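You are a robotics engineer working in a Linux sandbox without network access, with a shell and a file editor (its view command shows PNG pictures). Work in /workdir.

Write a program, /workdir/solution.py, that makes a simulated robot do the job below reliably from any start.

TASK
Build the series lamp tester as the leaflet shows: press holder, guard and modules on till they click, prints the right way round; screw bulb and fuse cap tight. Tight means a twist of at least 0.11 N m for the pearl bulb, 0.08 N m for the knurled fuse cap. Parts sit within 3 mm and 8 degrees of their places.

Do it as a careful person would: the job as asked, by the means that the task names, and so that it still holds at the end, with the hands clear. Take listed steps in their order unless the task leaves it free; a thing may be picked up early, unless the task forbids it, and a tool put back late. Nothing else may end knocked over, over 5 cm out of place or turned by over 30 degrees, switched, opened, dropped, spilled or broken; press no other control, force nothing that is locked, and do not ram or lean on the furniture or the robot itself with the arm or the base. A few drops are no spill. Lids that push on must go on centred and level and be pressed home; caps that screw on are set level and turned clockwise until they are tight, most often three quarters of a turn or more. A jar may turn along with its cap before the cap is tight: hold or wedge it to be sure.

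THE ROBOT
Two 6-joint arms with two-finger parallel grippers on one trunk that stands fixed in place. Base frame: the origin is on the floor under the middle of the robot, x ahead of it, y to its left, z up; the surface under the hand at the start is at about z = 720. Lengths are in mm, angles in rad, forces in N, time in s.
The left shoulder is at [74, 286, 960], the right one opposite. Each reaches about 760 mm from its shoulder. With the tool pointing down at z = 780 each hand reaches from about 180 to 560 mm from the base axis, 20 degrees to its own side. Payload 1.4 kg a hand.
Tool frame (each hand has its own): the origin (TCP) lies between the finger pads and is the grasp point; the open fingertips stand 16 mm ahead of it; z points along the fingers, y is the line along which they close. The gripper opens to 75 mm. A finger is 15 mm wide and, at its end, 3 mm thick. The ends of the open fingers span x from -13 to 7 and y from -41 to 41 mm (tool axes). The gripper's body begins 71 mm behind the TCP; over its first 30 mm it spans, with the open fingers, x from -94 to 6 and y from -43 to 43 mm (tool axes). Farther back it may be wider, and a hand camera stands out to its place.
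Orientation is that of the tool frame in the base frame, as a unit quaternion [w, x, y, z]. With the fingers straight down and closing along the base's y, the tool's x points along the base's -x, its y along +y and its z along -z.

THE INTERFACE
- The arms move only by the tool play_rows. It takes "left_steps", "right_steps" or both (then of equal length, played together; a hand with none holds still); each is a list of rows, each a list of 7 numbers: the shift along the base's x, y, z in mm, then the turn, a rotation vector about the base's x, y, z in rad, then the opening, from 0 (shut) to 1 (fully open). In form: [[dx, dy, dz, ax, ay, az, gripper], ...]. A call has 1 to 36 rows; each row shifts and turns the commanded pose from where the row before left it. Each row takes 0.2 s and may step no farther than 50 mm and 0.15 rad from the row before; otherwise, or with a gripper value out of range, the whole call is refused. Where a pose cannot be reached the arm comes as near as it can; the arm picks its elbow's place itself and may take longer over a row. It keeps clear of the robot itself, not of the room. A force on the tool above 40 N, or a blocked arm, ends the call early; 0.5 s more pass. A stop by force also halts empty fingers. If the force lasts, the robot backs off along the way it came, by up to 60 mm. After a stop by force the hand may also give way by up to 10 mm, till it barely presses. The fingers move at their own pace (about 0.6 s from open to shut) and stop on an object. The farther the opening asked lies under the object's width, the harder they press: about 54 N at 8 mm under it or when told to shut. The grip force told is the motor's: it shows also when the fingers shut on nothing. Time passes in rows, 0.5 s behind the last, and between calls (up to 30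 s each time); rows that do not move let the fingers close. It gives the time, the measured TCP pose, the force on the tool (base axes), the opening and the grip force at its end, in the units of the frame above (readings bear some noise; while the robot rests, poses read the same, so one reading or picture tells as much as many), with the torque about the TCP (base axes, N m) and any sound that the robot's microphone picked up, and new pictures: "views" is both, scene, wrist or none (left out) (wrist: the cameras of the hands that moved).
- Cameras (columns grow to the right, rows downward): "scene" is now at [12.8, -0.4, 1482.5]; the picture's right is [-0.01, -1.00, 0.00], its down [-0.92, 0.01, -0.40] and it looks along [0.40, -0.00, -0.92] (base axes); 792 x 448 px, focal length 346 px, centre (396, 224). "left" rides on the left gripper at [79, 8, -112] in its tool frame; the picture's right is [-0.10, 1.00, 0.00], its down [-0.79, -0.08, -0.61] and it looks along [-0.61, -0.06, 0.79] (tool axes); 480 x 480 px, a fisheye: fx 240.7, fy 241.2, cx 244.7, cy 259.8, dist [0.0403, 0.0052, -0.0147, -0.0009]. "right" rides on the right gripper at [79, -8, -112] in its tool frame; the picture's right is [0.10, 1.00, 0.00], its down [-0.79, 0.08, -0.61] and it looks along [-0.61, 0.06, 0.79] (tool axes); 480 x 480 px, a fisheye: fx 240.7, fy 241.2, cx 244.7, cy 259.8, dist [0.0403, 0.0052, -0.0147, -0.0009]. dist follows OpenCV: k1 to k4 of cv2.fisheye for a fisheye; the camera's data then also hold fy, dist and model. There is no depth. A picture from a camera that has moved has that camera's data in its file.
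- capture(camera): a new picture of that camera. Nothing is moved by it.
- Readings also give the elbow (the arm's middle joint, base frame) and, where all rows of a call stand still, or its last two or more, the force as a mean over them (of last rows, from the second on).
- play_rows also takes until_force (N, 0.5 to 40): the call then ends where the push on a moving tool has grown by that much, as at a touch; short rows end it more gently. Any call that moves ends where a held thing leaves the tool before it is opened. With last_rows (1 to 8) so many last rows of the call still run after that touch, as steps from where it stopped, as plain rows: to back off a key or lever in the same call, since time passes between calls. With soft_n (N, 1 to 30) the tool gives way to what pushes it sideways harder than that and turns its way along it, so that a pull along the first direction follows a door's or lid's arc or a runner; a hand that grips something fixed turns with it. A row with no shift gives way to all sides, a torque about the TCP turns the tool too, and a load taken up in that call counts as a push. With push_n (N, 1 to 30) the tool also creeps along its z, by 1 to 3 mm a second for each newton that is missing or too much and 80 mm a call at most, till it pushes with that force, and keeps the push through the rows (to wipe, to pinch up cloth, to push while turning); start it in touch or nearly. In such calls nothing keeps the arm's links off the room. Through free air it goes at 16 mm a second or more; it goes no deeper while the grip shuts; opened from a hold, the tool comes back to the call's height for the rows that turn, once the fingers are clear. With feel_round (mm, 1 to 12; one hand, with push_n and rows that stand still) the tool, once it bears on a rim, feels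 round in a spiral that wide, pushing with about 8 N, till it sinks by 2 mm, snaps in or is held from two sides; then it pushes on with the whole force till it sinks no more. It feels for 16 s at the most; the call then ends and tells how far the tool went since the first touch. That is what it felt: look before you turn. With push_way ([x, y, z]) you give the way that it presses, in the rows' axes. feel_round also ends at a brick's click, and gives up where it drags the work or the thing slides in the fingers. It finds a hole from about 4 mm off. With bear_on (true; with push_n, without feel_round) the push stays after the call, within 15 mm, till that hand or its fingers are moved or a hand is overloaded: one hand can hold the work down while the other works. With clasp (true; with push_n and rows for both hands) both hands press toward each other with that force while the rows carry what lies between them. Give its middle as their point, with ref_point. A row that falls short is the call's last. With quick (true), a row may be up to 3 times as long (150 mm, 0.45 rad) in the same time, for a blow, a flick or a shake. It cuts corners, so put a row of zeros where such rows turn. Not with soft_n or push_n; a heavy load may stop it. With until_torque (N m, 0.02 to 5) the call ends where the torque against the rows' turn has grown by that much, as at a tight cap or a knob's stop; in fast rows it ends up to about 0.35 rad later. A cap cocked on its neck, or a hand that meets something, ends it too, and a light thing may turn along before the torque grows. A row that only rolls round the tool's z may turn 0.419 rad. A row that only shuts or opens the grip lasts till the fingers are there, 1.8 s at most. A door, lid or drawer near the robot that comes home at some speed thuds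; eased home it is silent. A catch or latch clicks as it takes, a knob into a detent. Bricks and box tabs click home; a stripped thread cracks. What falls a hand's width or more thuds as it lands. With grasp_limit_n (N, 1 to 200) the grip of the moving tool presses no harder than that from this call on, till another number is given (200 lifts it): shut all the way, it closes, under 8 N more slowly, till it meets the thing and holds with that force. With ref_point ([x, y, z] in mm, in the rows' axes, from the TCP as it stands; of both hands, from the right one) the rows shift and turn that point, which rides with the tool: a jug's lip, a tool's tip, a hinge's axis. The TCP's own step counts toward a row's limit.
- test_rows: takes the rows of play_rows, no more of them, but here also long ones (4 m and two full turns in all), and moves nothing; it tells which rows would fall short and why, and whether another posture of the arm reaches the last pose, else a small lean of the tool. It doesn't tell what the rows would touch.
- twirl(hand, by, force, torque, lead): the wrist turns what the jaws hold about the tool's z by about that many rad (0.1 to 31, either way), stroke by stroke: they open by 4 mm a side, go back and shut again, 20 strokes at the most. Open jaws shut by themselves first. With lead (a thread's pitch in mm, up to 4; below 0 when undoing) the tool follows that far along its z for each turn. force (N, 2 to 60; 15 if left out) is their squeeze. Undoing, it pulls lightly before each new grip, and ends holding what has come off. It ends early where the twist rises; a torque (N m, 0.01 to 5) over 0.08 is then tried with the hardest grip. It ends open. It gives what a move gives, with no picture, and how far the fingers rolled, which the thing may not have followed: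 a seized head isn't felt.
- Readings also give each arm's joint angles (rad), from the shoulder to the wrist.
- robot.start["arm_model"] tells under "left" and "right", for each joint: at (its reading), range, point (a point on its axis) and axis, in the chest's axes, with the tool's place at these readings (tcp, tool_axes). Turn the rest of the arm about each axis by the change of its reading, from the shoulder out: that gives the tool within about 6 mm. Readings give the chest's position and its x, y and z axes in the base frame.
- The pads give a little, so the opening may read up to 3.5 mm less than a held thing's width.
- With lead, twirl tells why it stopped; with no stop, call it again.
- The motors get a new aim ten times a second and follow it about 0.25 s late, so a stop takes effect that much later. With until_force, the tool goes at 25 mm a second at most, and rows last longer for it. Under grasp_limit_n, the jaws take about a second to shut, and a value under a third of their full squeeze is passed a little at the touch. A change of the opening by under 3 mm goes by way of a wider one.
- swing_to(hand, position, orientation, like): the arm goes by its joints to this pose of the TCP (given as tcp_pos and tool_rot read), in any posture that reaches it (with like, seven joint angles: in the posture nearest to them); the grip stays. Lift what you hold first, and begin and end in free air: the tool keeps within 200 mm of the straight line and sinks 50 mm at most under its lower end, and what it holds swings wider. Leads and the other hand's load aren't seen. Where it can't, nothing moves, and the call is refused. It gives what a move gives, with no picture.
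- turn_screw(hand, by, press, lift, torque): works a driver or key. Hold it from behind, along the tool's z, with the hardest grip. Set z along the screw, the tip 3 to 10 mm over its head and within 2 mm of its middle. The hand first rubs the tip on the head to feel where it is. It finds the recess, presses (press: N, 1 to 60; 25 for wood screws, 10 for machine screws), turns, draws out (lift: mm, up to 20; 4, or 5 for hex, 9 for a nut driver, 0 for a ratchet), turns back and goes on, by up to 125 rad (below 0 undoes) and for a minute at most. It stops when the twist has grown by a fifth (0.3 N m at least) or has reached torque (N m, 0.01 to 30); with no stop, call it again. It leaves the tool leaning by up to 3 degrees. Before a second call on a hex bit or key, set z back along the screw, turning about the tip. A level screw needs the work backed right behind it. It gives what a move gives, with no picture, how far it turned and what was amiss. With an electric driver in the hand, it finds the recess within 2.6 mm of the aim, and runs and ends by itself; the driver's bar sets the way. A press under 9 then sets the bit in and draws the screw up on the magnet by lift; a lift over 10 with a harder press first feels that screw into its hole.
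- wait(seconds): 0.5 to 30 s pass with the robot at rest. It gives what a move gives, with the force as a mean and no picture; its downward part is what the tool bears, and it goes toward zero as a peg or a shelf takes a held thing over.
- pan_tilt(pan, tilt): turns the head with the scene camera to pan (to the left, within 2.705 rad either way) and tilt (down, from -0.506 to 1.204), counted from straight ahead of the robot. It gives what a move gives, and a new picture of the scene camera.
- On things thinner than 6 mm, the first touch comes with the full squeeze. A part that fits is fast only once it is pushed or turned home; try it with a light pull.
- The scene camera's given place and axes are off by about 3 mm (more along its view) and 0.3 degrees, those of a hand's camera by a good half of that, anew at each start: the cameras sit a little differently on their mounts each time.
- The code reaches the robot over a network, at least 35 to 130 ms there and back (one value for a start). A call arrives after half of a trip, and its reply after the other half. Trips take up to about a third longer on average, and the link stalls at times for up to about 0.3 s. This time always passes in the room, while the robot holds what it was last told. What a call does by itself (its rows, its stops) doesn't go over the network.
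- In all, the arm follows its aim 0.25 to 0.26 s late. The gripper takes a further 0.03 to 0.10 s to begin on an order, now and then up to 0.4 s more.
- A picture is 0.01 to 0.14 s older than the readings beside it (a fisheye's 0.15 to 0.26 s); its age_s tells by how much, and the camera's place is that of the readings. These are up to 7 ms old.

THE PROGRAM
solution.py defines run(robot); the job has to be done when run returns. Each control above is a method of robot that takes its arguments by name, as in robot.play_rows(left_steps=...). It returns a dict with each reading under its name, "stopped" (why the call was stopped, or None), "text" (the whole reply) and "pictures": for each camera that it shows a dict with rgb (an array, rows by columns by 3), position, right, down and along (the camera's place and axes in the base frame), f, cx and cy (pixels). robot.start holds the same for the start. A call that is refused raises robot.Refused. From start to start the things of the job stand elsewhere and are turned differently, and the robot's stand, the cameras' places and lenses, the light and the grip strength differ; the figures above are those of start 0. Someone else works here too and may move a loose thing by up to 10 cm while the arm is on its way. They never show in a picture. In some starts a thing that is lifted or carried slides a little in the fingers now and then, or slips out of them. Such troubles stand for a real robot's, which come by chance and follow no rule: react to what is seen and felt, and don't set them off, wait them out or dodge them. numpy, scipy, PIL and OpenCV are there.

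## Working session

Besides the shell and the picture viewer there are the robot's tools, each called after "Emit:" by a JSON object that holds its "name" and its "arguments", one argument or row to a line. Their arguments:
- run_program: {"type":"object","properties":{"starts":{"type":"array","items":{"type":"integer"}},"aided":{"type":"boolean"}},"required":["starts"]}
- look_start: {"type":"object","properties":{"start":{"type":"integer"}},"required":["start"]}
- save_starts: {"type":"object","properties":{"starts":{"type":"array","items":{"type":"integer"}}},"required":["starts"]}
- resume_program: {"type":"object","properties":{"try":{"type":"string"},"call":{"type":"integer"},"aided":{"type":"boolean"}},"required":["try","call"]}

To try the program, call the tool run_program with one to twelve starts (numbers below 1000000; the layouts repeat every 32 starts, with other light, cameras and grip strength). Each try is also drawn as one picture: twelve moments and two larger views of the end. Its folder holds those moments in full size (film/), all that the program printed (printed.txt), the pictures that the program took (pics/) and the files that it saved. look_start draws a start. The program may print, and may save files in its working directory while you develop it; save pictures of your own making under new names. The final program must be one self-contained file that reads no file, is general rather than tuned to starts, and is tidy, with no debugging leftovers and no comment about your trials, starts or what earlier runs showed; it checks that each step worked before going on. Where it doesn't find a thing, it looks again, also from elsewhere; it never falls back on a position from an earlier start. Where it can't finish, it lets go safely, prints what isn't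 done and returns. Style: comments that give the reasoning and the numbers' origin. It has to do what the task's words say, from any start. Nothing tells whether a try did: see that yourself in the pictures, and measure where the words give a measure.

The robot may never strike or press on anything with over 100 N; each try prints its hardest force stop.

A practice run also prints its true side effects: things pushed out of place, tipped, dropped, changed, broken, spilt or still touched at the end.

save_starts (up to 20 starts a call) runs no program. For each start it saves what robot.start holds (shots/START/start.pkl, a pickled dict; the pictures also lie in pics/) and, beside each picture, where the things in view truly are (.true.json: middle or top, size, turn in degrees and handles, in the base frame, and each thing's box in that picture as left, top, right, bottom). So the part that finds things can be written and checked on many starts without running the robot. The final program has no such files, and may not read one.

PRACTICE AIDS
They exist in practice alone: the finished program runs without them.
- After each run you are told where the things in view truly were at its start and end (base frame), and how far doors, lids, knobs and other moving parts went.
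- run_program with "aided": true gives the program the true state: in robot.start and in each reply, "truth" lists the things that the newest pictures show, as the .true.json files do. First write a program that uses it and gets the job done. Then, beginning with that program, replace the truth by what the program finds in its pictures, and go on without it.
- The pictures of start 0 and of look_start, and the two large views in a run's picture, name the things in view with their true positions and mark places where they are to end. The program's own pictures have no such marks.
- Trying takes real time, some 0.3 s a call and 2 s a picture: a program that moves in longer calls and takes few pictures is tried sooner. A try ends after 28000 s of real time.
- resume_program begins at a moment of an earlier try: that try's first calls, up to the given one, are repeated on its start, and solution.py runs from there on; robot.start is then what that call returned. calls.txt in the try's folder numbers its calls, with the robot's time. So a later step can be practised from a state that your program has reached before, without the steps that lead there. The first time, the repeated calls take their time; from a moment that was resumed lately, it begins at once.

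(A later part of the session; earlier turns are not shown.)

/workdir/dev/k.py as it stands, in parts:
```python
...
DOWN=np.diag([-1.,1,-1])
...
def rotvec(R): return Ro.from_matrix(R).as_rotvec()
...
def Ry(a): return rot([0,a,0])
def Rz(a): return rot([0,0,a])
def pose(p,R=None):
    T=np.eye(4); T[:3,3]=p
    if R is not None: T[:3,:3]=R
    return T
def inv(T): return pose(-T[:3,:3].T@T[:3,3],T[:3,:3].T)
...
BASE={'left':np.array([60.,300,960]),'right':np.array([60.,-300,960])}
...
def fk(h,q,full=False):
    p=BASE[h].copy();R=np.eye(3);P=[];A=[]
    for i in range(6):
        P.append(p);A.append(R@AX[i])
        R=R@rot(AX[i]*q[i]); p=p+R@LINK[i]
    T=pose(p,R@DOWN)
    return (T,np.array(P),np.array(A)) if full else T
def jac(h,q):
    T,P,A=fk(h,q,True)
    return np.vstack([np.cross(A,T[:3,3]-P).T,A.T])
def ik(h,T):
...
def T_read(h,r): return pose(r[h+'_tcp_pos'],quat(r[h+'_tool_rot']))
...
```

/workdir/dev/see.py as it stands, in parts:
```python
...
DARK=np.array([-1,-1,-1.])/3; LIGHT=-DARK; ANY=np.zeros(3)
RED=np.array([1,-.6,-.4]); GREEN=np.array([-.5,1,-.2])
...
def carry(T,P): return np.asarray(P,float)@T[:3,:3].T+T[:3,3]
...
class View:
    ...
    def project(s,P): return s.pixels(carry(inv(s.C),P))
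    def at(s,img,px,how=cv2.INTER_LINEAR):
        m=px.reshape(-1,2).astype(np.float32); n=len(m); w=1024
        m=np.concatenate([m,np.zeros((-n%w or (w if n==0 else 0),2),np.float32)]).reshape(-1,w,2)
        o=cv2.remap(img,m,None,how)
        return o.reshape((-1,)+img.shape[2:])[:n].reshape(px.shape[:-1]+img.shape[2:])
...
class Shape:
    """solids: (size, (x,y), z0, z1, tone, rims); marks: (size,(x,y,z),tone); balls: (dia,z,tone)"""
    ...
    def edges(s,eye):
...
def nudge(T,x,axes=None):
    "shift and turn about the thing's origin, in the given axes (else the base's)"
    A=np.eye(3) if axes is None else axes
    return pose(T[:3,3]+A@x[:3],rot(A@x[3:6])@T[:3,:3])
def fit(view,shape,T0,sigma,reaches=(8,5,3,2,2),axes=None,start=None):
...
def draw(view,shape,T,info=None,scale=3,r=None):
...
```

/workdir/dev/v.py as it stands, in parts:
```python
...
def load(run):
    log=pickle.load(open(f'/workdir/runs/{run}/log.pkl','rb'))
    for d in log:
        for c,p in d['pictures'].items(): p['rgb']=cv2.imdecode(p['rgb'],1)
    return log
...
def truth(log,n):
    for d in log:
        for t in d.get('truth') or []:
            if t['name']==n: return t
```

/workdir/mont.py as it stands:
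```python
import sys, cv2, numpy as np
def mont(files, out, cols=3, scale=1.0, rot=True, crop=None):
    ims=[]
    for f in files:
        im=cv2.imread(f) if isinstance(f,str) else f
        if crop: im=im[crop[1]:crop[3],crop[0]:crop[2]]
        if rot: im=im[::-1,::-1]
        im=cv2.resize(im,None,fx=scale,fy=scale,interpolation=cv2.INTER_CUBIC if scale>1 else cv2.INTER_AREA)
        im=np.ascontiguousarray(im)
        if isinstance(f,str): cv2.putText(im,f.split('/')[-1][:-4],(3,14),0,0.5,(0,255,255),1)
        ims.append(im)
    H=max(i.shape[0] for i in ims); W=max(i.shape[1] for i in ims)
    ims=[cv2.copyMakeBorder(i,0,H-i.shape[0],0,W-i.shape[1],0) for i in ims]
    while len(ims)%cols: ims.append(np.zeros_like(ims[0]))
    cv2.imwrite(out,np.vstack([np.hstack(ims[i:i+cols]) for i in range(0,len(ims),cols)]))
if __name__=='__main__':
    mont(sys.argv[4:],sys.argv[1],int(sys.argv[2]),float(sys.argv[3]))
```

```bash
cd /workdir/dev; cat > core.py <<'E'
from k import *
from see import *
import pickle,time
TABLE=720.;PANEL=772.
LAG=np.array([4,13,9.5,8.5,8,7])/1000
LO=np.array([-2.4,-1.5,-1.2,-3.0,-1.45,-1.98]);HI=np.array([2.4,2.0,1.4,-0.07,1.45,1.98])
def tool(p,yaw=0,tilt=0): return pose(p,Rz(yaw)@Ry(-tilt)@DOWN)
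def up(T,dz): return pose(T[:3,3]+[0,0,dz],T[:3,:3])
def gap(A,B): return np.r_[A[:3,3]-B[:3,3],rotvec(A[:3,:3]@B[:3,:3].T)]
def yaw_of(T): return np.arctan2(T[1,0],T[0,0])
HOLES={'lamp':((35,),(12,68,0)),'volts':((31,45),(30,-22,0)),'mains':((28,22),(-33,2,0)),'out':((24,45),(-33,-66,0))}
def case_shape(skip=()):
    return Shape(marks=[(s,c,DARK) for k,(s,c) in HOLES.items() if k not in skip],solids=[((130,230),(0,0),-10,0,ANY,'t')],step=3)
class Rig:
    def __init__(s):
        s.x=np.zeros(21); s.P=np.zeros((21,21))
        for h,i in (('left',0),('right',9)):
            H=np.eye(6)/.045**2
            for p in ([400,0,800],[400,300,800],[280,200,950]):
                J=jac(h,ik(h,tool(np.array(p)*[1,1 if h=='left' else -1,1],0,.3)))[:3]; H+=J.T@J/7.**2
            s.P[i:i+6,i:i+6]=np.linalg.inv(H); s.P[i+6:i+9,i+6:i+9]=np.eye(3)*1.6**2
        s.P[18:,18:]=np.diag([30,30,.1])**2
    def offset(s,h,x=None): return (s.x if x is None else x)[:6] if h=='left' else (s.x if x is None else x)[9:15]
    def mount(s,h,x=None):
        x=s.x if x is None else x
        return mount(h)@pose(x[6:9] if h=='left' else x[15:18])
    def case(s,x=None):
        x=s.x if x is None else x
        return pose([x[18],x[19],PANEL],Rz(x[20]))
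    def camera(s,h,q,x=None): return fk(h,q+s.offset(h,x))@s.mount(h,x)
    def learn(s,h,q,seen,cov):
        f=lambda x:gap(s.camera(h,q,x)@seen,s.case(x))
        J=jac(h,q); R=cov+np.diag([.7,.7,.7,.002,.002,.004])**2
        x=s.x
        for _ in range(3):
            r=f(x); H=np.stack([(f(x+1e-4*e)-r)/1e-4 for e in np.eye(21)],1)
            K=s.P@H.T@np.linalg.inv(H@s.P@H.T+R); x=s.x+K@(-r-H@(s.x-x))
        s.x=x; s.P=s.P-K@H@s.P
class Arm:
    def __init__(s,job,h):
        s.job=job;s.h=h;s.cmd=T_read(h,job.r);s.opening=75.
    @property
    def q(s): return ik(s.h,T_read(s.h,s.job.r))
    @property
    def T(s): return fk(s.h,s.q+s.job.rig.offset(s.h))
    @property
    def width(s): return s.job.r[s.h+'_grip_width']
    def joints(s,T):
        q=ik(s.h,T)
        return None if q is None else q-s.job.rig.offset(s.h)
    def can(s,T,m=0.):
        q=s.joints(T); return q is not None and bool(np.all(q>LO+m) and np.all(q<HI-m))
    def play(s,poses,still=1,look=False,tag='',**kw):
        rows=[];g=float(np.clip(s.opening/75,0,1))
        for T in poses: rows.append([*map(float,gap(T,s.cmd)),g]); s.cmd=T
        rows+=[[0.]*6+[g]]*still
        return s.job.call('play_rows',tag,s.h,**{s.h+'_steps':rows},views='wrist' if look else 'none',**kw)
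    def go(s,T,look=False,pace=1.,still=1,tag='',**kw):
        q0,q1=s.q,s.joints(T); A,B=fk(s.h,q0),fk(s.h,q1); g=gap(B,A)
        n=int(np.ceil(max(np.linalg.norm(g[:3])/40,np.linalg.norm(g[3:])/.12,np.abs(q1-q0).max()/.12,.1)/pace))
        lead=ik(s.h,s.cmd)-q0; last=q0; poses=[]
        for t in np.arange(1,n+1)/n:
            q=q0+t*(q1-q0); L=ik(s.h,pose(A[:3,3]+t*g[:3],fk(s.h,q)[:3,:3]))
            if L is not None and np.all(L>LO) and np.all(L<HI): q=L
            d=q-last; last=q; w=np.clip(abs(d)/.003,0,1); lead=lead*(1-w)+w*LAG*np.sign(d)
            poses.append(fk(s.h,q+lead))
        while len(poses)>30: s.play(poses[:30],0); poses=poses[30:]
        return s.play(poses,still,look,tag,**kw)
    def grip(s,w,look=False,still=2,**kw):
        s.opening=w; return s.play([],still,look,'grip',**kw)
    def view(s):
        r=s.job.r
        if s.h not in r['pictures']: r=s.job.call('capture','cap',s.h,camera=s.h)
        M=s.job.rig.mount(s.h); v=View(r['pictures'][s.h],s.T@M,M,s.width); v.q=s.q; return v
class Job:
    def __init__(s,robot):
        s.robot=robot;s.r=robot.start;s.rig=Rig();s.log=[];s.t0=time.time()
        s.arms={h:Arm(s,h) for h in BASE}; s.truth={t['name']:t for t in s.r.get('truth') or []}
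    def call(s,fn,tag,h,**kw):
        r=getattr(s.robot,fn)(**kw); s.r={**s.r,**r}; s.r['pictures']=r.get('pictures') or {}
        for t in r.get('truth') or []: s.truth[t['name']]=t
        d={k:v for k,v in s.r.items() if k not in('pictures','arm_model')}; d.update(tag=tag,hand=h,cmd=s.arms[h].cmd,wall=time.time()-s.t0,rig=s.rig.x.copy(),fn=fn,kw=kw)
        d['pictures']={c:dict(p,rgb=cv2.imencode('.png',p['rgb'])[1]) for c,p in s.r['pictures'].items()}
        s.log.append(d)
        extra=[l for l in r['text'].split('\n') if not l.startswith(('time_s','left','right','chest','head'))]
        if r.get('stopped') or extra: print(f'   [{len(s.log)} {tag}]',r.get('stopped'),extra)
        return s.r
    def save(s): pickle.dump(s.log,open('log.pkl','wb'))
    def see_case(s,arm,skip=(),first=False):
        v=arm.view(); T=s.rig.case(); sh=case_shape(skip)
        if first:
            best=None
            for dx in (-14,0,14):
              for dy in (-14,0,14):
                A,i=fit(v,sh,T,[30,30,8,.06,.06,.06],(10,7,5,3,2),start=[dx,dy,0,0,0,0])
                if best is None or i['score']>best[1]['score']: best=A,i
            A,i=best
        else: A,i=fit(v,sh,T,[5,5,5,.03,.03,.03],(8,5,3,2,2))
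        if i['score']>.7: s.rig.learn(arm.h,v.q,inv(v.C)@A,i['cov'][:6,:6])
        print('case',round(i['score'],2),i['n'],gap(A,T)[:3].round(1),np.degrees(gap(A,T)[3:]).round(1))
        return A
def least(arm,p,yaw=0,t0=0,dz=0):
    for t in np.arange(t0,0.9,0.03):
        if arm.can(tool(p,yaw,t),.02) and arm.can(up(tool(p,yaw,t),dz),.02): return tool(p,yaw,t)
E
cat > parts.py <<'E'
from see import *
O=(0,0)
SH={
'voltmeter':Shape(solids=[((36,50),O,23,34,DARK,'tbs'),((29,43),O,0,23,DARK,'bs')],marks=[((26,46),(3.5,0,34),LIGHT)]),
'switch module':Shape(solids=[((32,26),O,22,30,DARK,'tbs'),((26,20),O,0,22,DARK,'bs')],marks=[((22,17),(0,0,34),GREEN)]),
'outlet module':Shape(solids=[((29,50),O,23,31,ANY,'tbs'),((22,43),O,0,23,DARK,'bs')],marks=[((6,6.5),(0,8.5,31),DARK),((6,6.5),(0,-8.5,31),DARK)]),
'beige fuse':Shape(solids=[((6,),O,14,32,ANY,'ts')],step=1),
'knurled fuse cap':Shape(solids=[((21,),O,0,21,DARK,'tbs')],step=1.5),
'lamp holder':Shape(solids=[((40,),O,30,58,ANY,'ts'),((58,),O,20,24,ANY,'tb')],marks=[((28,),(0,0,58),DARK)]),
'pearl bulb':Shape(balls=[(44,52,ANY)]),
'bulb guard':Shape(marks=[((16,),(0,0,101),RED)],solids=[((55,),O,70,85,RED,'tbs')]),
}
E
cd ..; cat > solution.py <<'E'
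import sys; sys.path.insert(0,'/workdir/dev')
from core import *
from parts import SH
np.set_printoptions(linewidth=200,suppress=True,precision=1)
def tpose(t): return pose(t['centre'][:2]+[t['foot_top_z'][0]],Rz(np.radians(t['yaw']+90)))
def run(robot):
    j=Job(robot)
    try: work(j)
    finally: j.save()
def work(j):
    L,R=j.arms['left'],j.arms['right']
    c=np.array(j.truth['tester case']['centre']); j.rig.x[18:20]=c[:2]; c[2]=0
    L.go(least(L,c+[-60,120,900],-.3),True,tag='case'); j.see_case(L,first=True)
    L.go(least(L,c+[-30,70,860],-1.1,.1),True,tag='case'); j.see_case(L)
    L.go(tool([300,400,930]))
    R.go(least(R,c+[-60,-40,900]),True,tag='case'); j.see_case(R,first=True)
    R.go(least(R,c+[-30,-70,860],1.2),True,tag='case'); j.see_case(R)
    for n,arm,oth,depth,w in (('voltmeter',R,L,0,50),('switch module',R,L,3,26),('outlet module',R,L,0,50),('beige fuse',R,L,-4,6),('knurled fuse cap',R,L,-4,22),('lamp holder',L,R,3,40),('pearl bulb',L,R,20,44),('bulb guard',L,R,22,56)):
        t=j.truth[n]; P=tpose(t); sg=1 if arm is R else -1
        yaw=yaw_of(P) if 'mod' in n or 'volt' in n else 0
        p=P[:3,3]+[0,0,t['size'][2]-depth]
        G=least(arm,p,yaw,.25,60); arm.opening=min(75,w+26)
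        arm.go(up(G,100) if arm.can(up(G,100)) else least(arm,p+[0,0,100],yaw,.25))
        for dz in (45,22):
            arm.go(up(G,dz+(20 if arm is L else 0)),True,tag=n); v=arm.view()
            Q,i=fit(v,SH[n],P,[4,4,1.5,.005,.005,.03]); print(n,round(i['score'],2),i['n'],gap(Q,P)[:3],np.degrees(gap(Q,P)[3:]), 'arm',gap(arm.T,G)[:3])
        if i['score']>.5: G[:2,3]+=gap(Q,P)[:2]
        arm.go(G,True,pace=.5,tag=n+' at'); print(' at',gap(arm.T,G)[:3])
        arm.grip(0,True,grasp_limit_n=200 if 'bulb' not in n else 20); print(' width',arm.width,j.r[arm.h+'_grip_force'],gap(arm.T,G)[:3])
        G=arm.T
        arm.go(up(G,50),pace=.5)
        S=tool([400,-sg*60,930],0,.25)
        arm.go(least(arm,[G[0,3]-30,G[1,3],930],yaw,.25)); arm.go(S,True,tag=n+' held')
        oth.opening=75
        V=least(oth,[400,sg*(-60+125),905],-sg*1.45,.75)
        if V is None: print('no side view'); V=least(oth,[360,sg*(-60+135),905],-sg*1.1,.75)
        oth.go(tool([330,sg*300,930],-sg*.7,.5)); oth.go(V,True,tag=n+' side')
        oth.go(up(V,-45),True,tag=n+' side')
        oth.go(tool([330,sg*300,930],-sg*.7,.5)); oth.go(tool([300,sg*400,930]))
        arm.go(least(arm,[G[0,3]-30,G[1,3],930],yaw,.25)); arm.go(up(G,50)); arm.go(up(G,22),pace=.5); arm.go(up(G,1),pace=.3)
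        arm.grip(min(75,w+20)); arm.go(up(G,50)); arm.go(least(arm,[G[0,3]-30,G[1,3],930],yaw,.25))
E
cd dev; python3 -c "
from core import *
for h,sg in (('left',1),('right',-1)):
  for z in (905,860):
    print(ik(h,tool([400,sg*65,z],-sg*1.45,.75)))
  print(ik(h,tool([400,sg*60,930],0,.25)))
"
```

```text
[-0.4374392   0.29230437  0.3117318  -1.06243627 -0.61647165 -0.8642756 ]
[-0.4374392   0.36683639  0.40741592 -1.23265241 -0.61647165 -0.8642756 ]
[-0.61260587  0.51690887 -0.21701109 -0.50584445  0.14274186  0.59783026]
[ 0.4374392   0.29230437  0.3117318  -1.06243627  0.61647165  0.8642756 ]
[ 0.4374392   0.36683639  0.40741592 -1.23265241  0.61647165  0.8642756 ]
[ 0.61260587  0.51690887 -0.21701109 -0.50584445 -0.14274186 -0.59783026]
```

Emit:
{"name": "run_program", "arguments": {
  "starts": [1,12],
  "aided": true
}}

```text
start 1: the program ran to its end; ended at 278 s after 165 calls; force stops 0; side effects: none; picture: runs/007_start1/film.png
truly, at the start (base frame, mm): beige fuse middle [409.0, -284.0, 739.0], turned -84.0 degrees; voltmeter middle [526.0, -357.0, 753.0], turned -84.0 degrees; switch module middle [512.0, -278.0, 754.0], turned -84.0 degrees; outlet module middle [432.0, -372.0, 751.0], turned -84.0 degrees; knurled fuse cap middle [322.0, -188.0, 731.0], turned -133.0 degrees; lamp holder middle [359.0, 316.0, 773.0], turned -82.0 degrees; pearl bulb middle [464.0, 106.0, 757.0], turned -117.0 degrees; bulb guard middle [454.0, 290.0, 794.0], turned -82.0 degrees; lamp parts pad middle [409.0, 283.0, 732.0], turned -82.0 degrees; tester case middle [465.0, -100.0, 750.0], turned -90.0 degrees; module pad middle [473.0, -328.0, 728.0], turned -84.0 degrees
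truly, at the end (base frame, mm): beige fuse middle [422.0, -282.0, 739.0], turned -84.0 degrees; voltmeter middle [524.0, -359.0, 753.0], turned -84.0 degrees; switch module middle [513.0, -278.0, 754.0], turned -84.0 degrees; outlet module middle [431.0, -373.0, 751.0], turned -84.0 degrees; knurled fuse cap middle [321.0, -189.0, 731.0], turned -134.0 degrees; lamp holder middle [355.0, 315.0, 773.0], turned -81.0 degrees; pearl bulb middle [462.0, 104.0, 757.0], turned -117.0 degrees; bulb guard middle [451.0, 289.0, 794.0], turned -80.0 degrees; lamp parts pad middle [409.0, 283.0, 732.0], turned -82.0 degrees; module pad middle [472.0, -328.0, 728.0], turned -84.0 degrees; tester case middle [465.0, -100.0, 750.0], turned -90.0 degrees
case 1.0 181 [-5.7 -6.9 -2.5] [-0.3 -0.4 -2.5]
case 1.0 276 [ 4.3 -0.7  0.3] [-0.2 -0.5 -0.1]
case 1.0 265 [-6.   1.  -0.9] [0.4 1.8 0.4]
case 1.0 271 [ 4.1 -1.1  0.9] [0.3 0.2 0. ]
voltmeter 0.89 207 [ 4.5 -1.2 -1.3] [-0.1  0.1  0.7] arm [ 0.3  0.7 45.6]
voltmeter 0.8 207 [ 4.2 -1.2 -0.4] [-0.1  0.3  0.7] arm [-0.9  0.1 22. ]
 at [-1.3 -0.1 -0.5]
 width 48.5 49.8 [-0.9 -0.2 -0.4]
switch module 0.82 130 [ 4.5  1.2 -1.4] [ 0.  -0.   0.7] arm [ 0.7  0.5 45.6]
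switch module 0.82 130 [ 5.4  1.4 -1.6] [ 0.  -0.   0.9] arm [-0.9  0.5 21.4]
 at [-1.3  0.   0.2]
 width 25.2 50.1 [ 1.2  0.1 -0.1]
outlet module 0.87 147 [ 1.  -1.3  0. ] [-0.  -0.1  0.7] arm [ 0.3  0.3 44.1]
outlet module 0.83 149 [ 0.6 -1.6  0.6] [-0.1 -0.1  0.8] arm [-1.8 -1.  21.1]
 at [-1.8  0.9 -0.7]
 width 49.2 50.4 [-1.9  1.1 -0.8]
beige fuse 0.93 41 [-5.  -0.7 -0.6] [-0. -0.  0.] arm [-0.4  0.5 44.6]
beige fuse 0.93 41 [-4.6 -1.  -0.5] [-0. -0. -0.] arm [-0.8 -0.1 21.2]
 at [-3.3 -0.2 -2. ]
 width 5.0 49.6 [-2.   0.2 -1.9]
knurled fuse cap 0.86 69 [-3.1 -1.6  0.8] [-0.  0. -0.] arm [-1.   0.6 44.8]
knurled fuse cap 0.57 69 [ 2.3 -1.6 -2.7] [ 0. -0.  0.] arm [-1.9 -0.3 22.3]
 at [-1.6  0.3 -0.4]
 width 20.2 49.9 [-2.4 -1.3 -2. ]
lamp holder 0.91 166 [-1.3 -0.  -1.1] [ 0.  -0.2  0. ] arm [ 0.1 -0.8 63.5]
lamp holder 0.9 166 [-1.   0.5 -0.4] [ 0.1 -0.1 -0. ] arm [-0.5  0.2 40.4]
 at [-1.2 -0.4 -1.2]
 width 38.9 50.1 [-1.2 -0.  -1.2]
pearl bulb 0.96 69 [ 0.1 -1.   2.8] [ 0.  0. -0.] arm [ 0.6 -1.  63.9]
pearl bulb 0.87 69 [ 0.8 -0.5  2.7] [ 0.  0. -0.] arm [ 0.6  0.  40.5]
 at [ 0.8 -0.3  0.1]
 width 43.1 18.7 [-0.9  0.5 -3.1]
bulb guard 0.71 125 [0.2 2.  2.5] [ 0.   0.1 -0. ] arm [ 0.9  0.  64.1]
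bulb guard 0.7 125 [1.4 1.7 2.7] [ 0.   0.1 -0. ] arm [ 1.2 -0.6 40.8]
 at [ 0.4 -0.6 -1.2]
 width 53.2 18.8 [-0.5  0.1 -2.6]

start 12: the program ran to its end; ended at 275 s after 165 calls; force stops 0; side effects: none; picture: runs/007_start12/film.png
truly, at the start (base frame, mm): beige fuse middle [399.0, -226.0, 739.0], turned -89.0 degrees; voltmeter middle [508.0, -309.0, 753.0], turned -89.0 degrees; switch module middle [502.0, -229.0, 754.0], turned -89.0 degrees; outlet module middle [414.0, -315.0, 751.0], turned -89.0 degrees; knurled fuse cap middle [354.0, -128.0, 731.0], turned 70.0 degrees; lamp holder middle [437.0, 300.0, 773.0], turned -92.0 degrees; pearl bulb middle [336.0, 219.0, 757.0], turned 41.0 degrees; bulb guard middle [526.0, 258.0, 794.0], turned -92.0 degrees; module pad middle [458.0, -275.0, 728.0], turned -89.0 degrees; tester case middle [465.0, -50.0, 750.0], turned -90.0 degrees; lamp parts pad middle [481.0, 259.0, 732.0], turned -92.0 degrees
truly, at the end (base frame, mm): beige fuse middle [395.0, -229.0, 752.0], turned -90.0 degrees; voltmeter middle [506.0, -309.0, 753.0], turned -89.0 degrees; switch module middle [499.0, -227.0, 754.0], turned -88.0 degrees; outlet module middle [411.0, -317.0, 751.0], turned -89.0 degrees; knurled fuse cap middle [352.0, -129.0, 731.0], turned 71.0 degrees; lamp holder middle [430.0, 300.0, 773.0], turned -92.0 degrees; pearl bulb middle [332.0, 222.0, 757.0], turned 41.0 degrees; bulb guard middle [520.0, 253.0, 794.0], turned -84.0 degrees; lamp parts pad middle [481.0, 259.0, 732.0], turned -92.0 degrees; module pad middle [458.0, -276.0, 728.0], turned -89.0 degrees; tester case middle [465.0, -50.0, 750.0], turned -90.0 degrees; lamp tester leaflet middle [766.0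, -9.0, 853.0], turned -93.0 degrees; opened induction cooker middle [590.0, 450.0, 580.0], turned -90.0 degrees
case 1.0 171 [  3.  -13.6   2.7] [-2.  -2.5 -0.8]
case 1.0 271 [-2.5 -5.3 -0. ] [-0.4 -0.5 -0.6]
case 1.0 265 [ 8.3 13.   0.3] [1.7 1.3 3.1]
case 1.0 266 [ 3.3 -3.3  0.9] [ 0.  -0.3 -0.2]
voltmeter 0.87 207 [ 1.1  5.1 -2.1] [0.  0.  0.1] arm [-0.4  0.8 45.6]
voltmeter 0.82 207 [ 0.7  4.5 -1.6] [-0.1  0.2  0. ] arm [-1.6 -0.1 21.4]
 at [-0.2  0.   0.1]
 width 49.0 55.3 [-0.5  0.4 -0.4]
switch module 0.85 126 [ 0.6  4.2 -1.8] [ 0.   0.  -0.4] arm [ 1.9 -0.5 45.3]
switch module 0.81 127 [ 1.   5.5 -1.9] [-0.  -0.  -0.4] arm [ 1.4  0.6 21.3]
 at [ 0.4  0.5 -0.2]
 width 25.2 55.3 [-0.1  0.  -2.6]
outlet module 0.88 147 [-3.   2.3 -0.6] [-0.  -0.2 -0.3] arm [-1.2  0.3 44.6]
outlet module 0.84 147 [-3.3  2.5 -0.2] [-0.1 -0.1 -0.3] arm [-1.8 -0.1 21.4]
 at [-2.2 -0.4 -0.1]
 width 49.1 55.6 [-2.  -0.3 -0.1]
beige fuse 0.95 41 [-3.4  4.5 -0.4] [-0. -0.  0.] arm [-3.  -0.5 42.6]
beige fuse 0.51 41 [-2.3 -1.8 -0.3] [ 0. -0. -0.] arm [-2.6 -1.  20.7]
 at [-2.1 -1.  -1.8]
 width 4.5 54.8 [-2.1  1.5 -1.9]
knurled fuse cap 0.8 69 [-6.3  4.2  0.4] [-0.  0. -0.] arm [-1.3 -0.4 45.3]
knurled fuse cap 0.57 69 [-1.2  4.8 -2.3] [ 0. -0.  0.] arm [-1.4 -1.5 20.9]
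 at [-2.1 -2.5 -2.3]
 width 20.6 54.9 [-1.8 -2.5 -2.3]
lamp holder 0.94 168 [-4.1  6.5  2. ] [ 0.1 -0.2 -0. ] arm [-0.6  0.3 64.2]
lamp holder 0.57 168 [-1.2  5.5 -2. ] [-0.2 -0.2 -0. ] arm [-1.   0.7 40.6]
 at [-1.5  1.1 -1.8]
 width 39.3 54.3 [-2.9  2.1 -3.5]
pearl bulb 0.8 69 [-1.2  1.2  4.8] [-0. -0. -0.] arm [-1.6  0.8 63.7]
pearl bulb 0.88 69 [-1.   1.2  4.7] [-0. -0. -0.] arm [-1.5  0.8 39.4]
 at [-1.7  1.  -2.6]
 width 42.6 15.9 [-3.   1.5 -3.7]
bulb guard 0.22 125 [ 0.1  1.8 -0.1] [-0.  0.  0.] arm [ 0.2  0.7 63.5]
bulb guard 0.21 125 [1.  0.7 0.2] [ 0. -0. -0.] arm [-1.8 -0.  40.2]
 at [ 0.7  0.7 -0.9]
 width 52.4 15.8 [-0.4  1.5 -3.9]
```

```bash
cd /workdir/dev; cat > a10.py <<'E'
from v import *
import core, see
from see import *
def lview(d,h=None):
    h=h or d['hand']; rig=core.Rig.__new__(core.Rig); rig.x=d['rig']; q=ik(h,T_read(h,d)); M=rig.mount(h)
    v=View(d['pictures'][h],rig.camera(h,q),M,d[h+'_grip_width']); v.q=q; v.rig=rig; return v
def Ttrue(d,h):
    rig=core.Rig.__new__(core.Rig); rig.x=d['rig']; return fk(h,ik(h,T_read(h,d))+rig.offset(h))
def crop(v,P,r,size=400,g=.65):
    u=v.project(P); m=np.stack(np.meshgrid(np.linspace(-r,r,size)+u[0],np.linspace(-r,r,size)+u[1]),-1)
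    return (255*(v.at(v.lens['rgb'],m,cv2.INTER_CUBIC)[...,::-1]/255.)**g).astype(np.uint8)
if __name__=='__main__':
  log=load('007_start1'); ims=[];held=[]
  for k,d in enumerate(log):
    if d['tag'].endswith('side') and log[k-1]['tag'].endswith('side'):
        o='left' if d['hand']=='right' else 'right'; v=lview(d); T=Ttrue(d,o)
        big=o=='left'
        ims.append(crop(v,T[:3,3]-[0,0,25 if big else 12],65 if big else 42))
    if d['tag'].endswith('held'):
        v=lview(d); held.append(crop(v,Ttrue(d,d['hand'])[:3,3]-[0,0,15],85 if d['hand']=='left' else 60))
  mont(ims,'/workdir/v/a.png',4,1); mont(held,'/workdir/v/b.png',4,.9)
E
python3 a10.py
```

```text
(no output)
```

View /workdir/v/a.png

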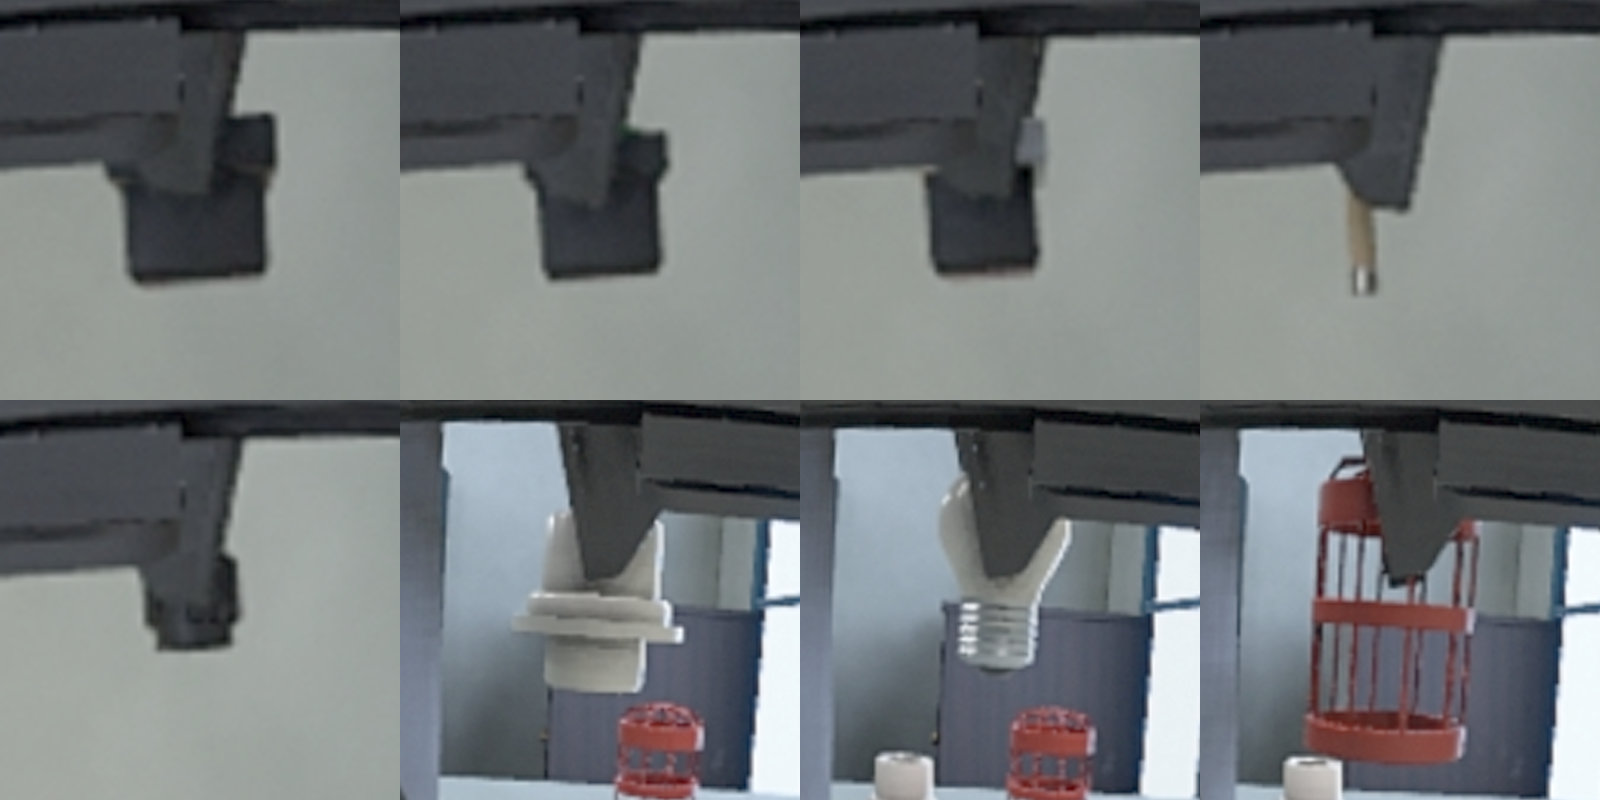

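View /workdir/v/b.png

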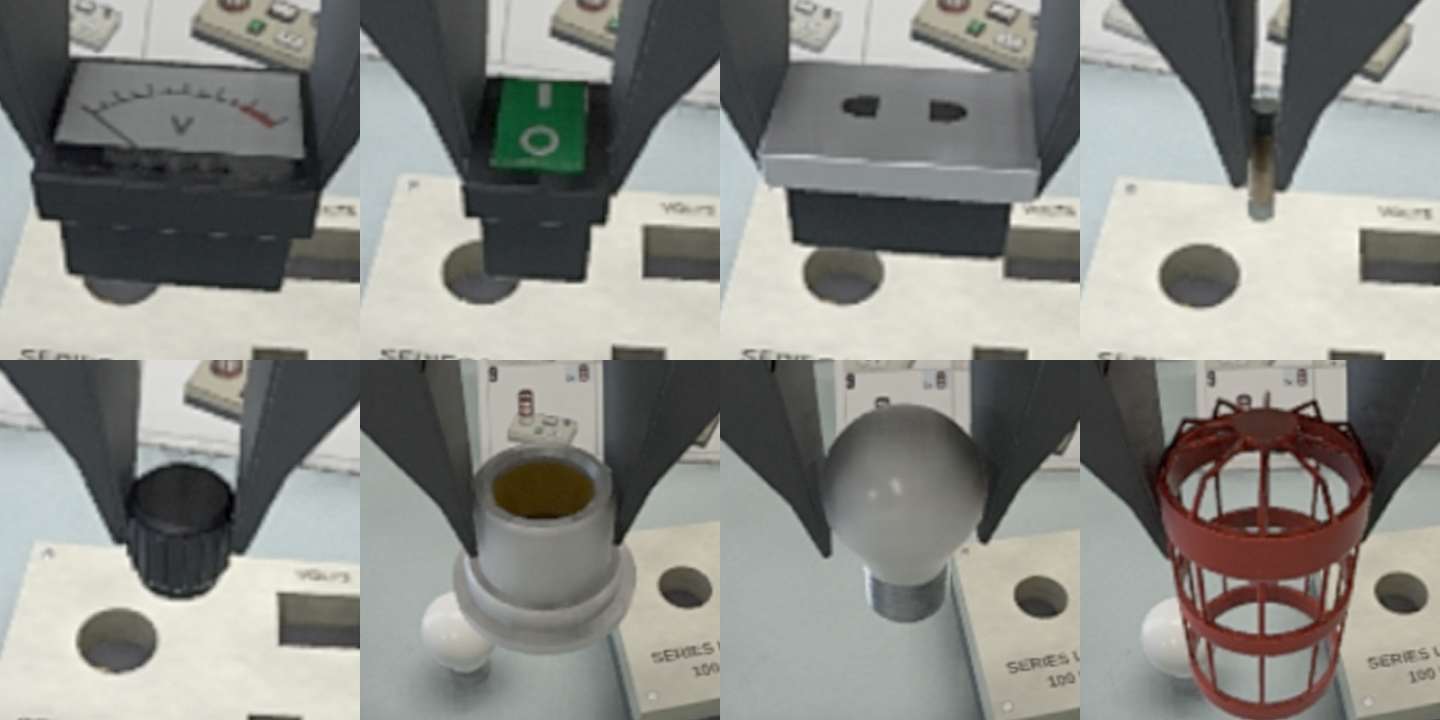

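```bash
cd /workdir/dev
cat > a11.py <<'E'
from a10 import *
from scipy.optimize import least_squares
O=(0,0); BR=np.array([0,-.3,-.7])
M={
'voltmeter':([23,29,43,26,46,3.5,33.6],lambda x:Shape(solids=[((36,50),O,x[0],x[6],DARK,'tbs'),((x[1],x[2]),O,0,x[0],DARK,'bs')],marks=[((x[3],x[4]),(x[5],0,34),LIGHT)])),
'switch module':([22,30,26,20,22,17,34,0],lambda x:Shape(solids=[((32,26),O,x[0],x[1],DARK,'tbs'),((x[2],x[3]),O,0,x[0],DARK,'bs')],marks=[((x[4],x[5]),(x[7],0,x[6]),GREEN)])),
'outlet module':([23,22,43,6,6.5,8.5,0],lambda x:Shape(solids=[((29,50),O,x[0],31,ANY,'tbs'),((x[1],x[2]),O,0,x[0],DARK,'bs')],marks=[((x[3],x[4]),(x[6],x[5],31),DARK),((x[3],x[4]),(x[6],-x[5],31),DARK)])),
'knurled fuse cap':([21.5,5,17,21,20],lambda x:Shape(solids=[((x[0],),O,x[1],x[4],DARK,'bs'),((19.5,),O,x[4],21.5,DARK,'t'),((x[2],),O,0,x[1],DARK,'bs')],step=1.5)),
'lamp holder':([40,30,48,22,18,33,28],lambda x:Shape(solids=[((x[0],),O,x[1],58,ANY,'ts'),((x[2],),O,x[3],x[1],ANY,'ts'),((58,),O,x[4],x[3],ANY,'tb'),((x[5],),O,0,x[4],ANY,'bs')],marks=[((x[6],),(0,0,58),BR)])),
'pearl bulb':([52,26,2,23],lambda x:Shape(balls=[(44,x[0],ANY)],solids=[((x[1],),O,x[2],x[3],ANY,'bs'),((33,),O,30,40,ANY,'')])),
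'bulb guard':([55,74,88,43,51,10,16],lambda x:Shape(marks=[((x[6],),(0,0,101),RED)],solids=[((x[0],),O,x[1],x[2],RED,'tbs'),((x[0],),O,x[3],x[4],RED,'bs'),((x[0],),O,0,x[5],RED,'bs')])),
}
def tpose(t): return pose(t['centre'][:2]+[t['foot_top_z'][0]],Rz(np.radians(t['yaw']+90)))
logs=[load(r) for r in ('007_start1','007_start12')]
ims=[]
for n,(x,mk) in M.items():
    x=np.array(x,float); V=[]
    for log in logs:
        P=tpose(truth(log,n)); 
        for k,d in enumerate(log):
            if d['tag']==n: V.append([lview(d),P,[6,6,2,.01,.01,.03]]); h=d['hand']; kk=len(V)-1
            if d['tag']==n+' at':
                T,i=fit(V[kk][0],mk(x),P,V[kk][2],(10,7,5,3,2)); G=inv(Ttrue(d,h))@T
            if d['tag']==n+' held' or (d['tag']==n+' side'): V.append([lview(d),Ttrue(d,h)@G,[5,5,5,.06,.06,.06]])
    x0=x.copy()
    for it in range(3):
        obs=[]
        for e in V:
            best=max((fit(e[0],mk(x),e[1],e[2],(7,5,3,2,2),start=s+[0,0,0]) for s in ([0,0,0],[4,0,0],[-4,0,0],[0,4,0],[0,-4,0],[0,0,4],[0,0,-4])),key=lambda a:a[1]['score']); T,inf=best
            e[3:]=[T,inf['score']]
            if inf['score']>.5:
                m=(abs(inf['res'])<2.5)&(inf['g']>4); obs.append((e,T,inf['E'][m],inf['p'][m]+inf['nrm'][m]*inf['off'][m,None],inf['x'][:6]))
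        K=len(x)
        def res(x,o,y):
            e,T,E,q,xx=o; T=nudge(T,y); F=mk(x).edges(carry(inv(T),e[0].C[:3,3])); p,nn=lay(e[0],T,F)
            D=np.linalg.norm(E[:,None,:3]-F[None,:,:3],axis=2)+1e3*(E[:,None,12]!=F[None,:,12])+10*(np.abs(E[:,3:6]@F[:,3:6].T)<.7); i=D.argmin(1)
            return np.r_[np.clip(np.sum((p[i]-q)*nn[i],1),-3,3)-y[6]*np.sign(E[:,9:12].sum(1))*(np.ptp(E[:,9:12],axis=1)==0),(y[:6]+xx)/e[2]*.5,y[6]*2]
        Y=np.zeros((len(obs),7))
        for gn in range(3):
            rows=[];rs=[]
            for a,o in enumerate(obs):
                r=res(x,o,Y[a]); J=np.zeros((len(r),K+7*len(obs)))
                for b in range(K): J[:,b]=np.clip((res(x+.02*np.eye(K)[b],o,Y[a])-r)/.02,-3,3)
                for b in range(7): ep=.02 if b<3 or b==6 else 2e-4; J[:,K+7*a+b]=(res(x,o,Y[a]+ep*np.eye(7)[b])-r)/ep
                w=1/np.sqrt(1+(r/.5)**2); w[-7:]=1; rows.append(J*w[:,None]); rs.append(r*w)
            rows.append(np.eye(K,K+7*len(obs))*.3); rs.append((x-x0)*.3)
            dd=np.linalg.lstsq(np.vstack(rows),-np.concatenate(rs),rcond=None)[0]; x=x+dd[:K]; Y+=dd[K:].reshape(-1,7)
    print(n,x,[round(float(e[4]),2) for e in V])
    for a in (1,2,4): ims.append(cv2.resize(draw(V[a][0],mk(x),V[a][3],scale=3,r=85 if h=='left' else 55),(260,260),interpolation=cv2.INTER_AREA))
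mont(ims,'/workdir/v/a.png',6,1)
E
time python3 a11.py
```

```text
voltmeter [22.03 29.11 44.05 24.99 45.59  1.9  32.44] [0.91, 0.94, 0.9, 0.57, 1.0, 0.89, 0.9, 0.9, 0.59, 1.0]
switch module [22.04 30.46 25.62 21.06 21.75 16.26 33.72 -0.41] [0.86, 0.85, 0.85, 0.57, 1.0, 0.84, 0.85, 0.77, 0.54, 1.0]
outlet module [22.53 20.63 44.92  6.41  7.28  8.38  0.48] [0.99, 0.99, 0.97, 0.79, 1.0, 0.99, 0.98, 1.0, 0.84, 1.0]
knurled fuse cap [21.65  5.15 16.4  21.   20.  ] [0.87, 0.92, 0.84, 0.76, 0.9, 0.93, 0.87, 0.76, 0.72, 0.82]
lamp holder [40.51 31.48 48.98 23.75 18.38 34.84 27.9 ] [0.87, 0.89, 0.88, 0.68, 0.97, 0.9, 0.87, 0.85, 0.6, 0.94]
pearl bulb [55.03 26.57  4.67 23.  ] [0.97, 0.85, 0.85, 0.64, 0.78, 0.76, 0.82, 0.86, 0.57, 0.89]
bulb guard [54.62 75.82 88.68 42.85 51.   10.   15.74] [0.87, 0.86, 0.79, 0.69, 0.95, 0.87, 0.84, 0.72, 0.63, 0.99]
real	1m35.943s
user	1m41.333s
sys	0m1.248s
```

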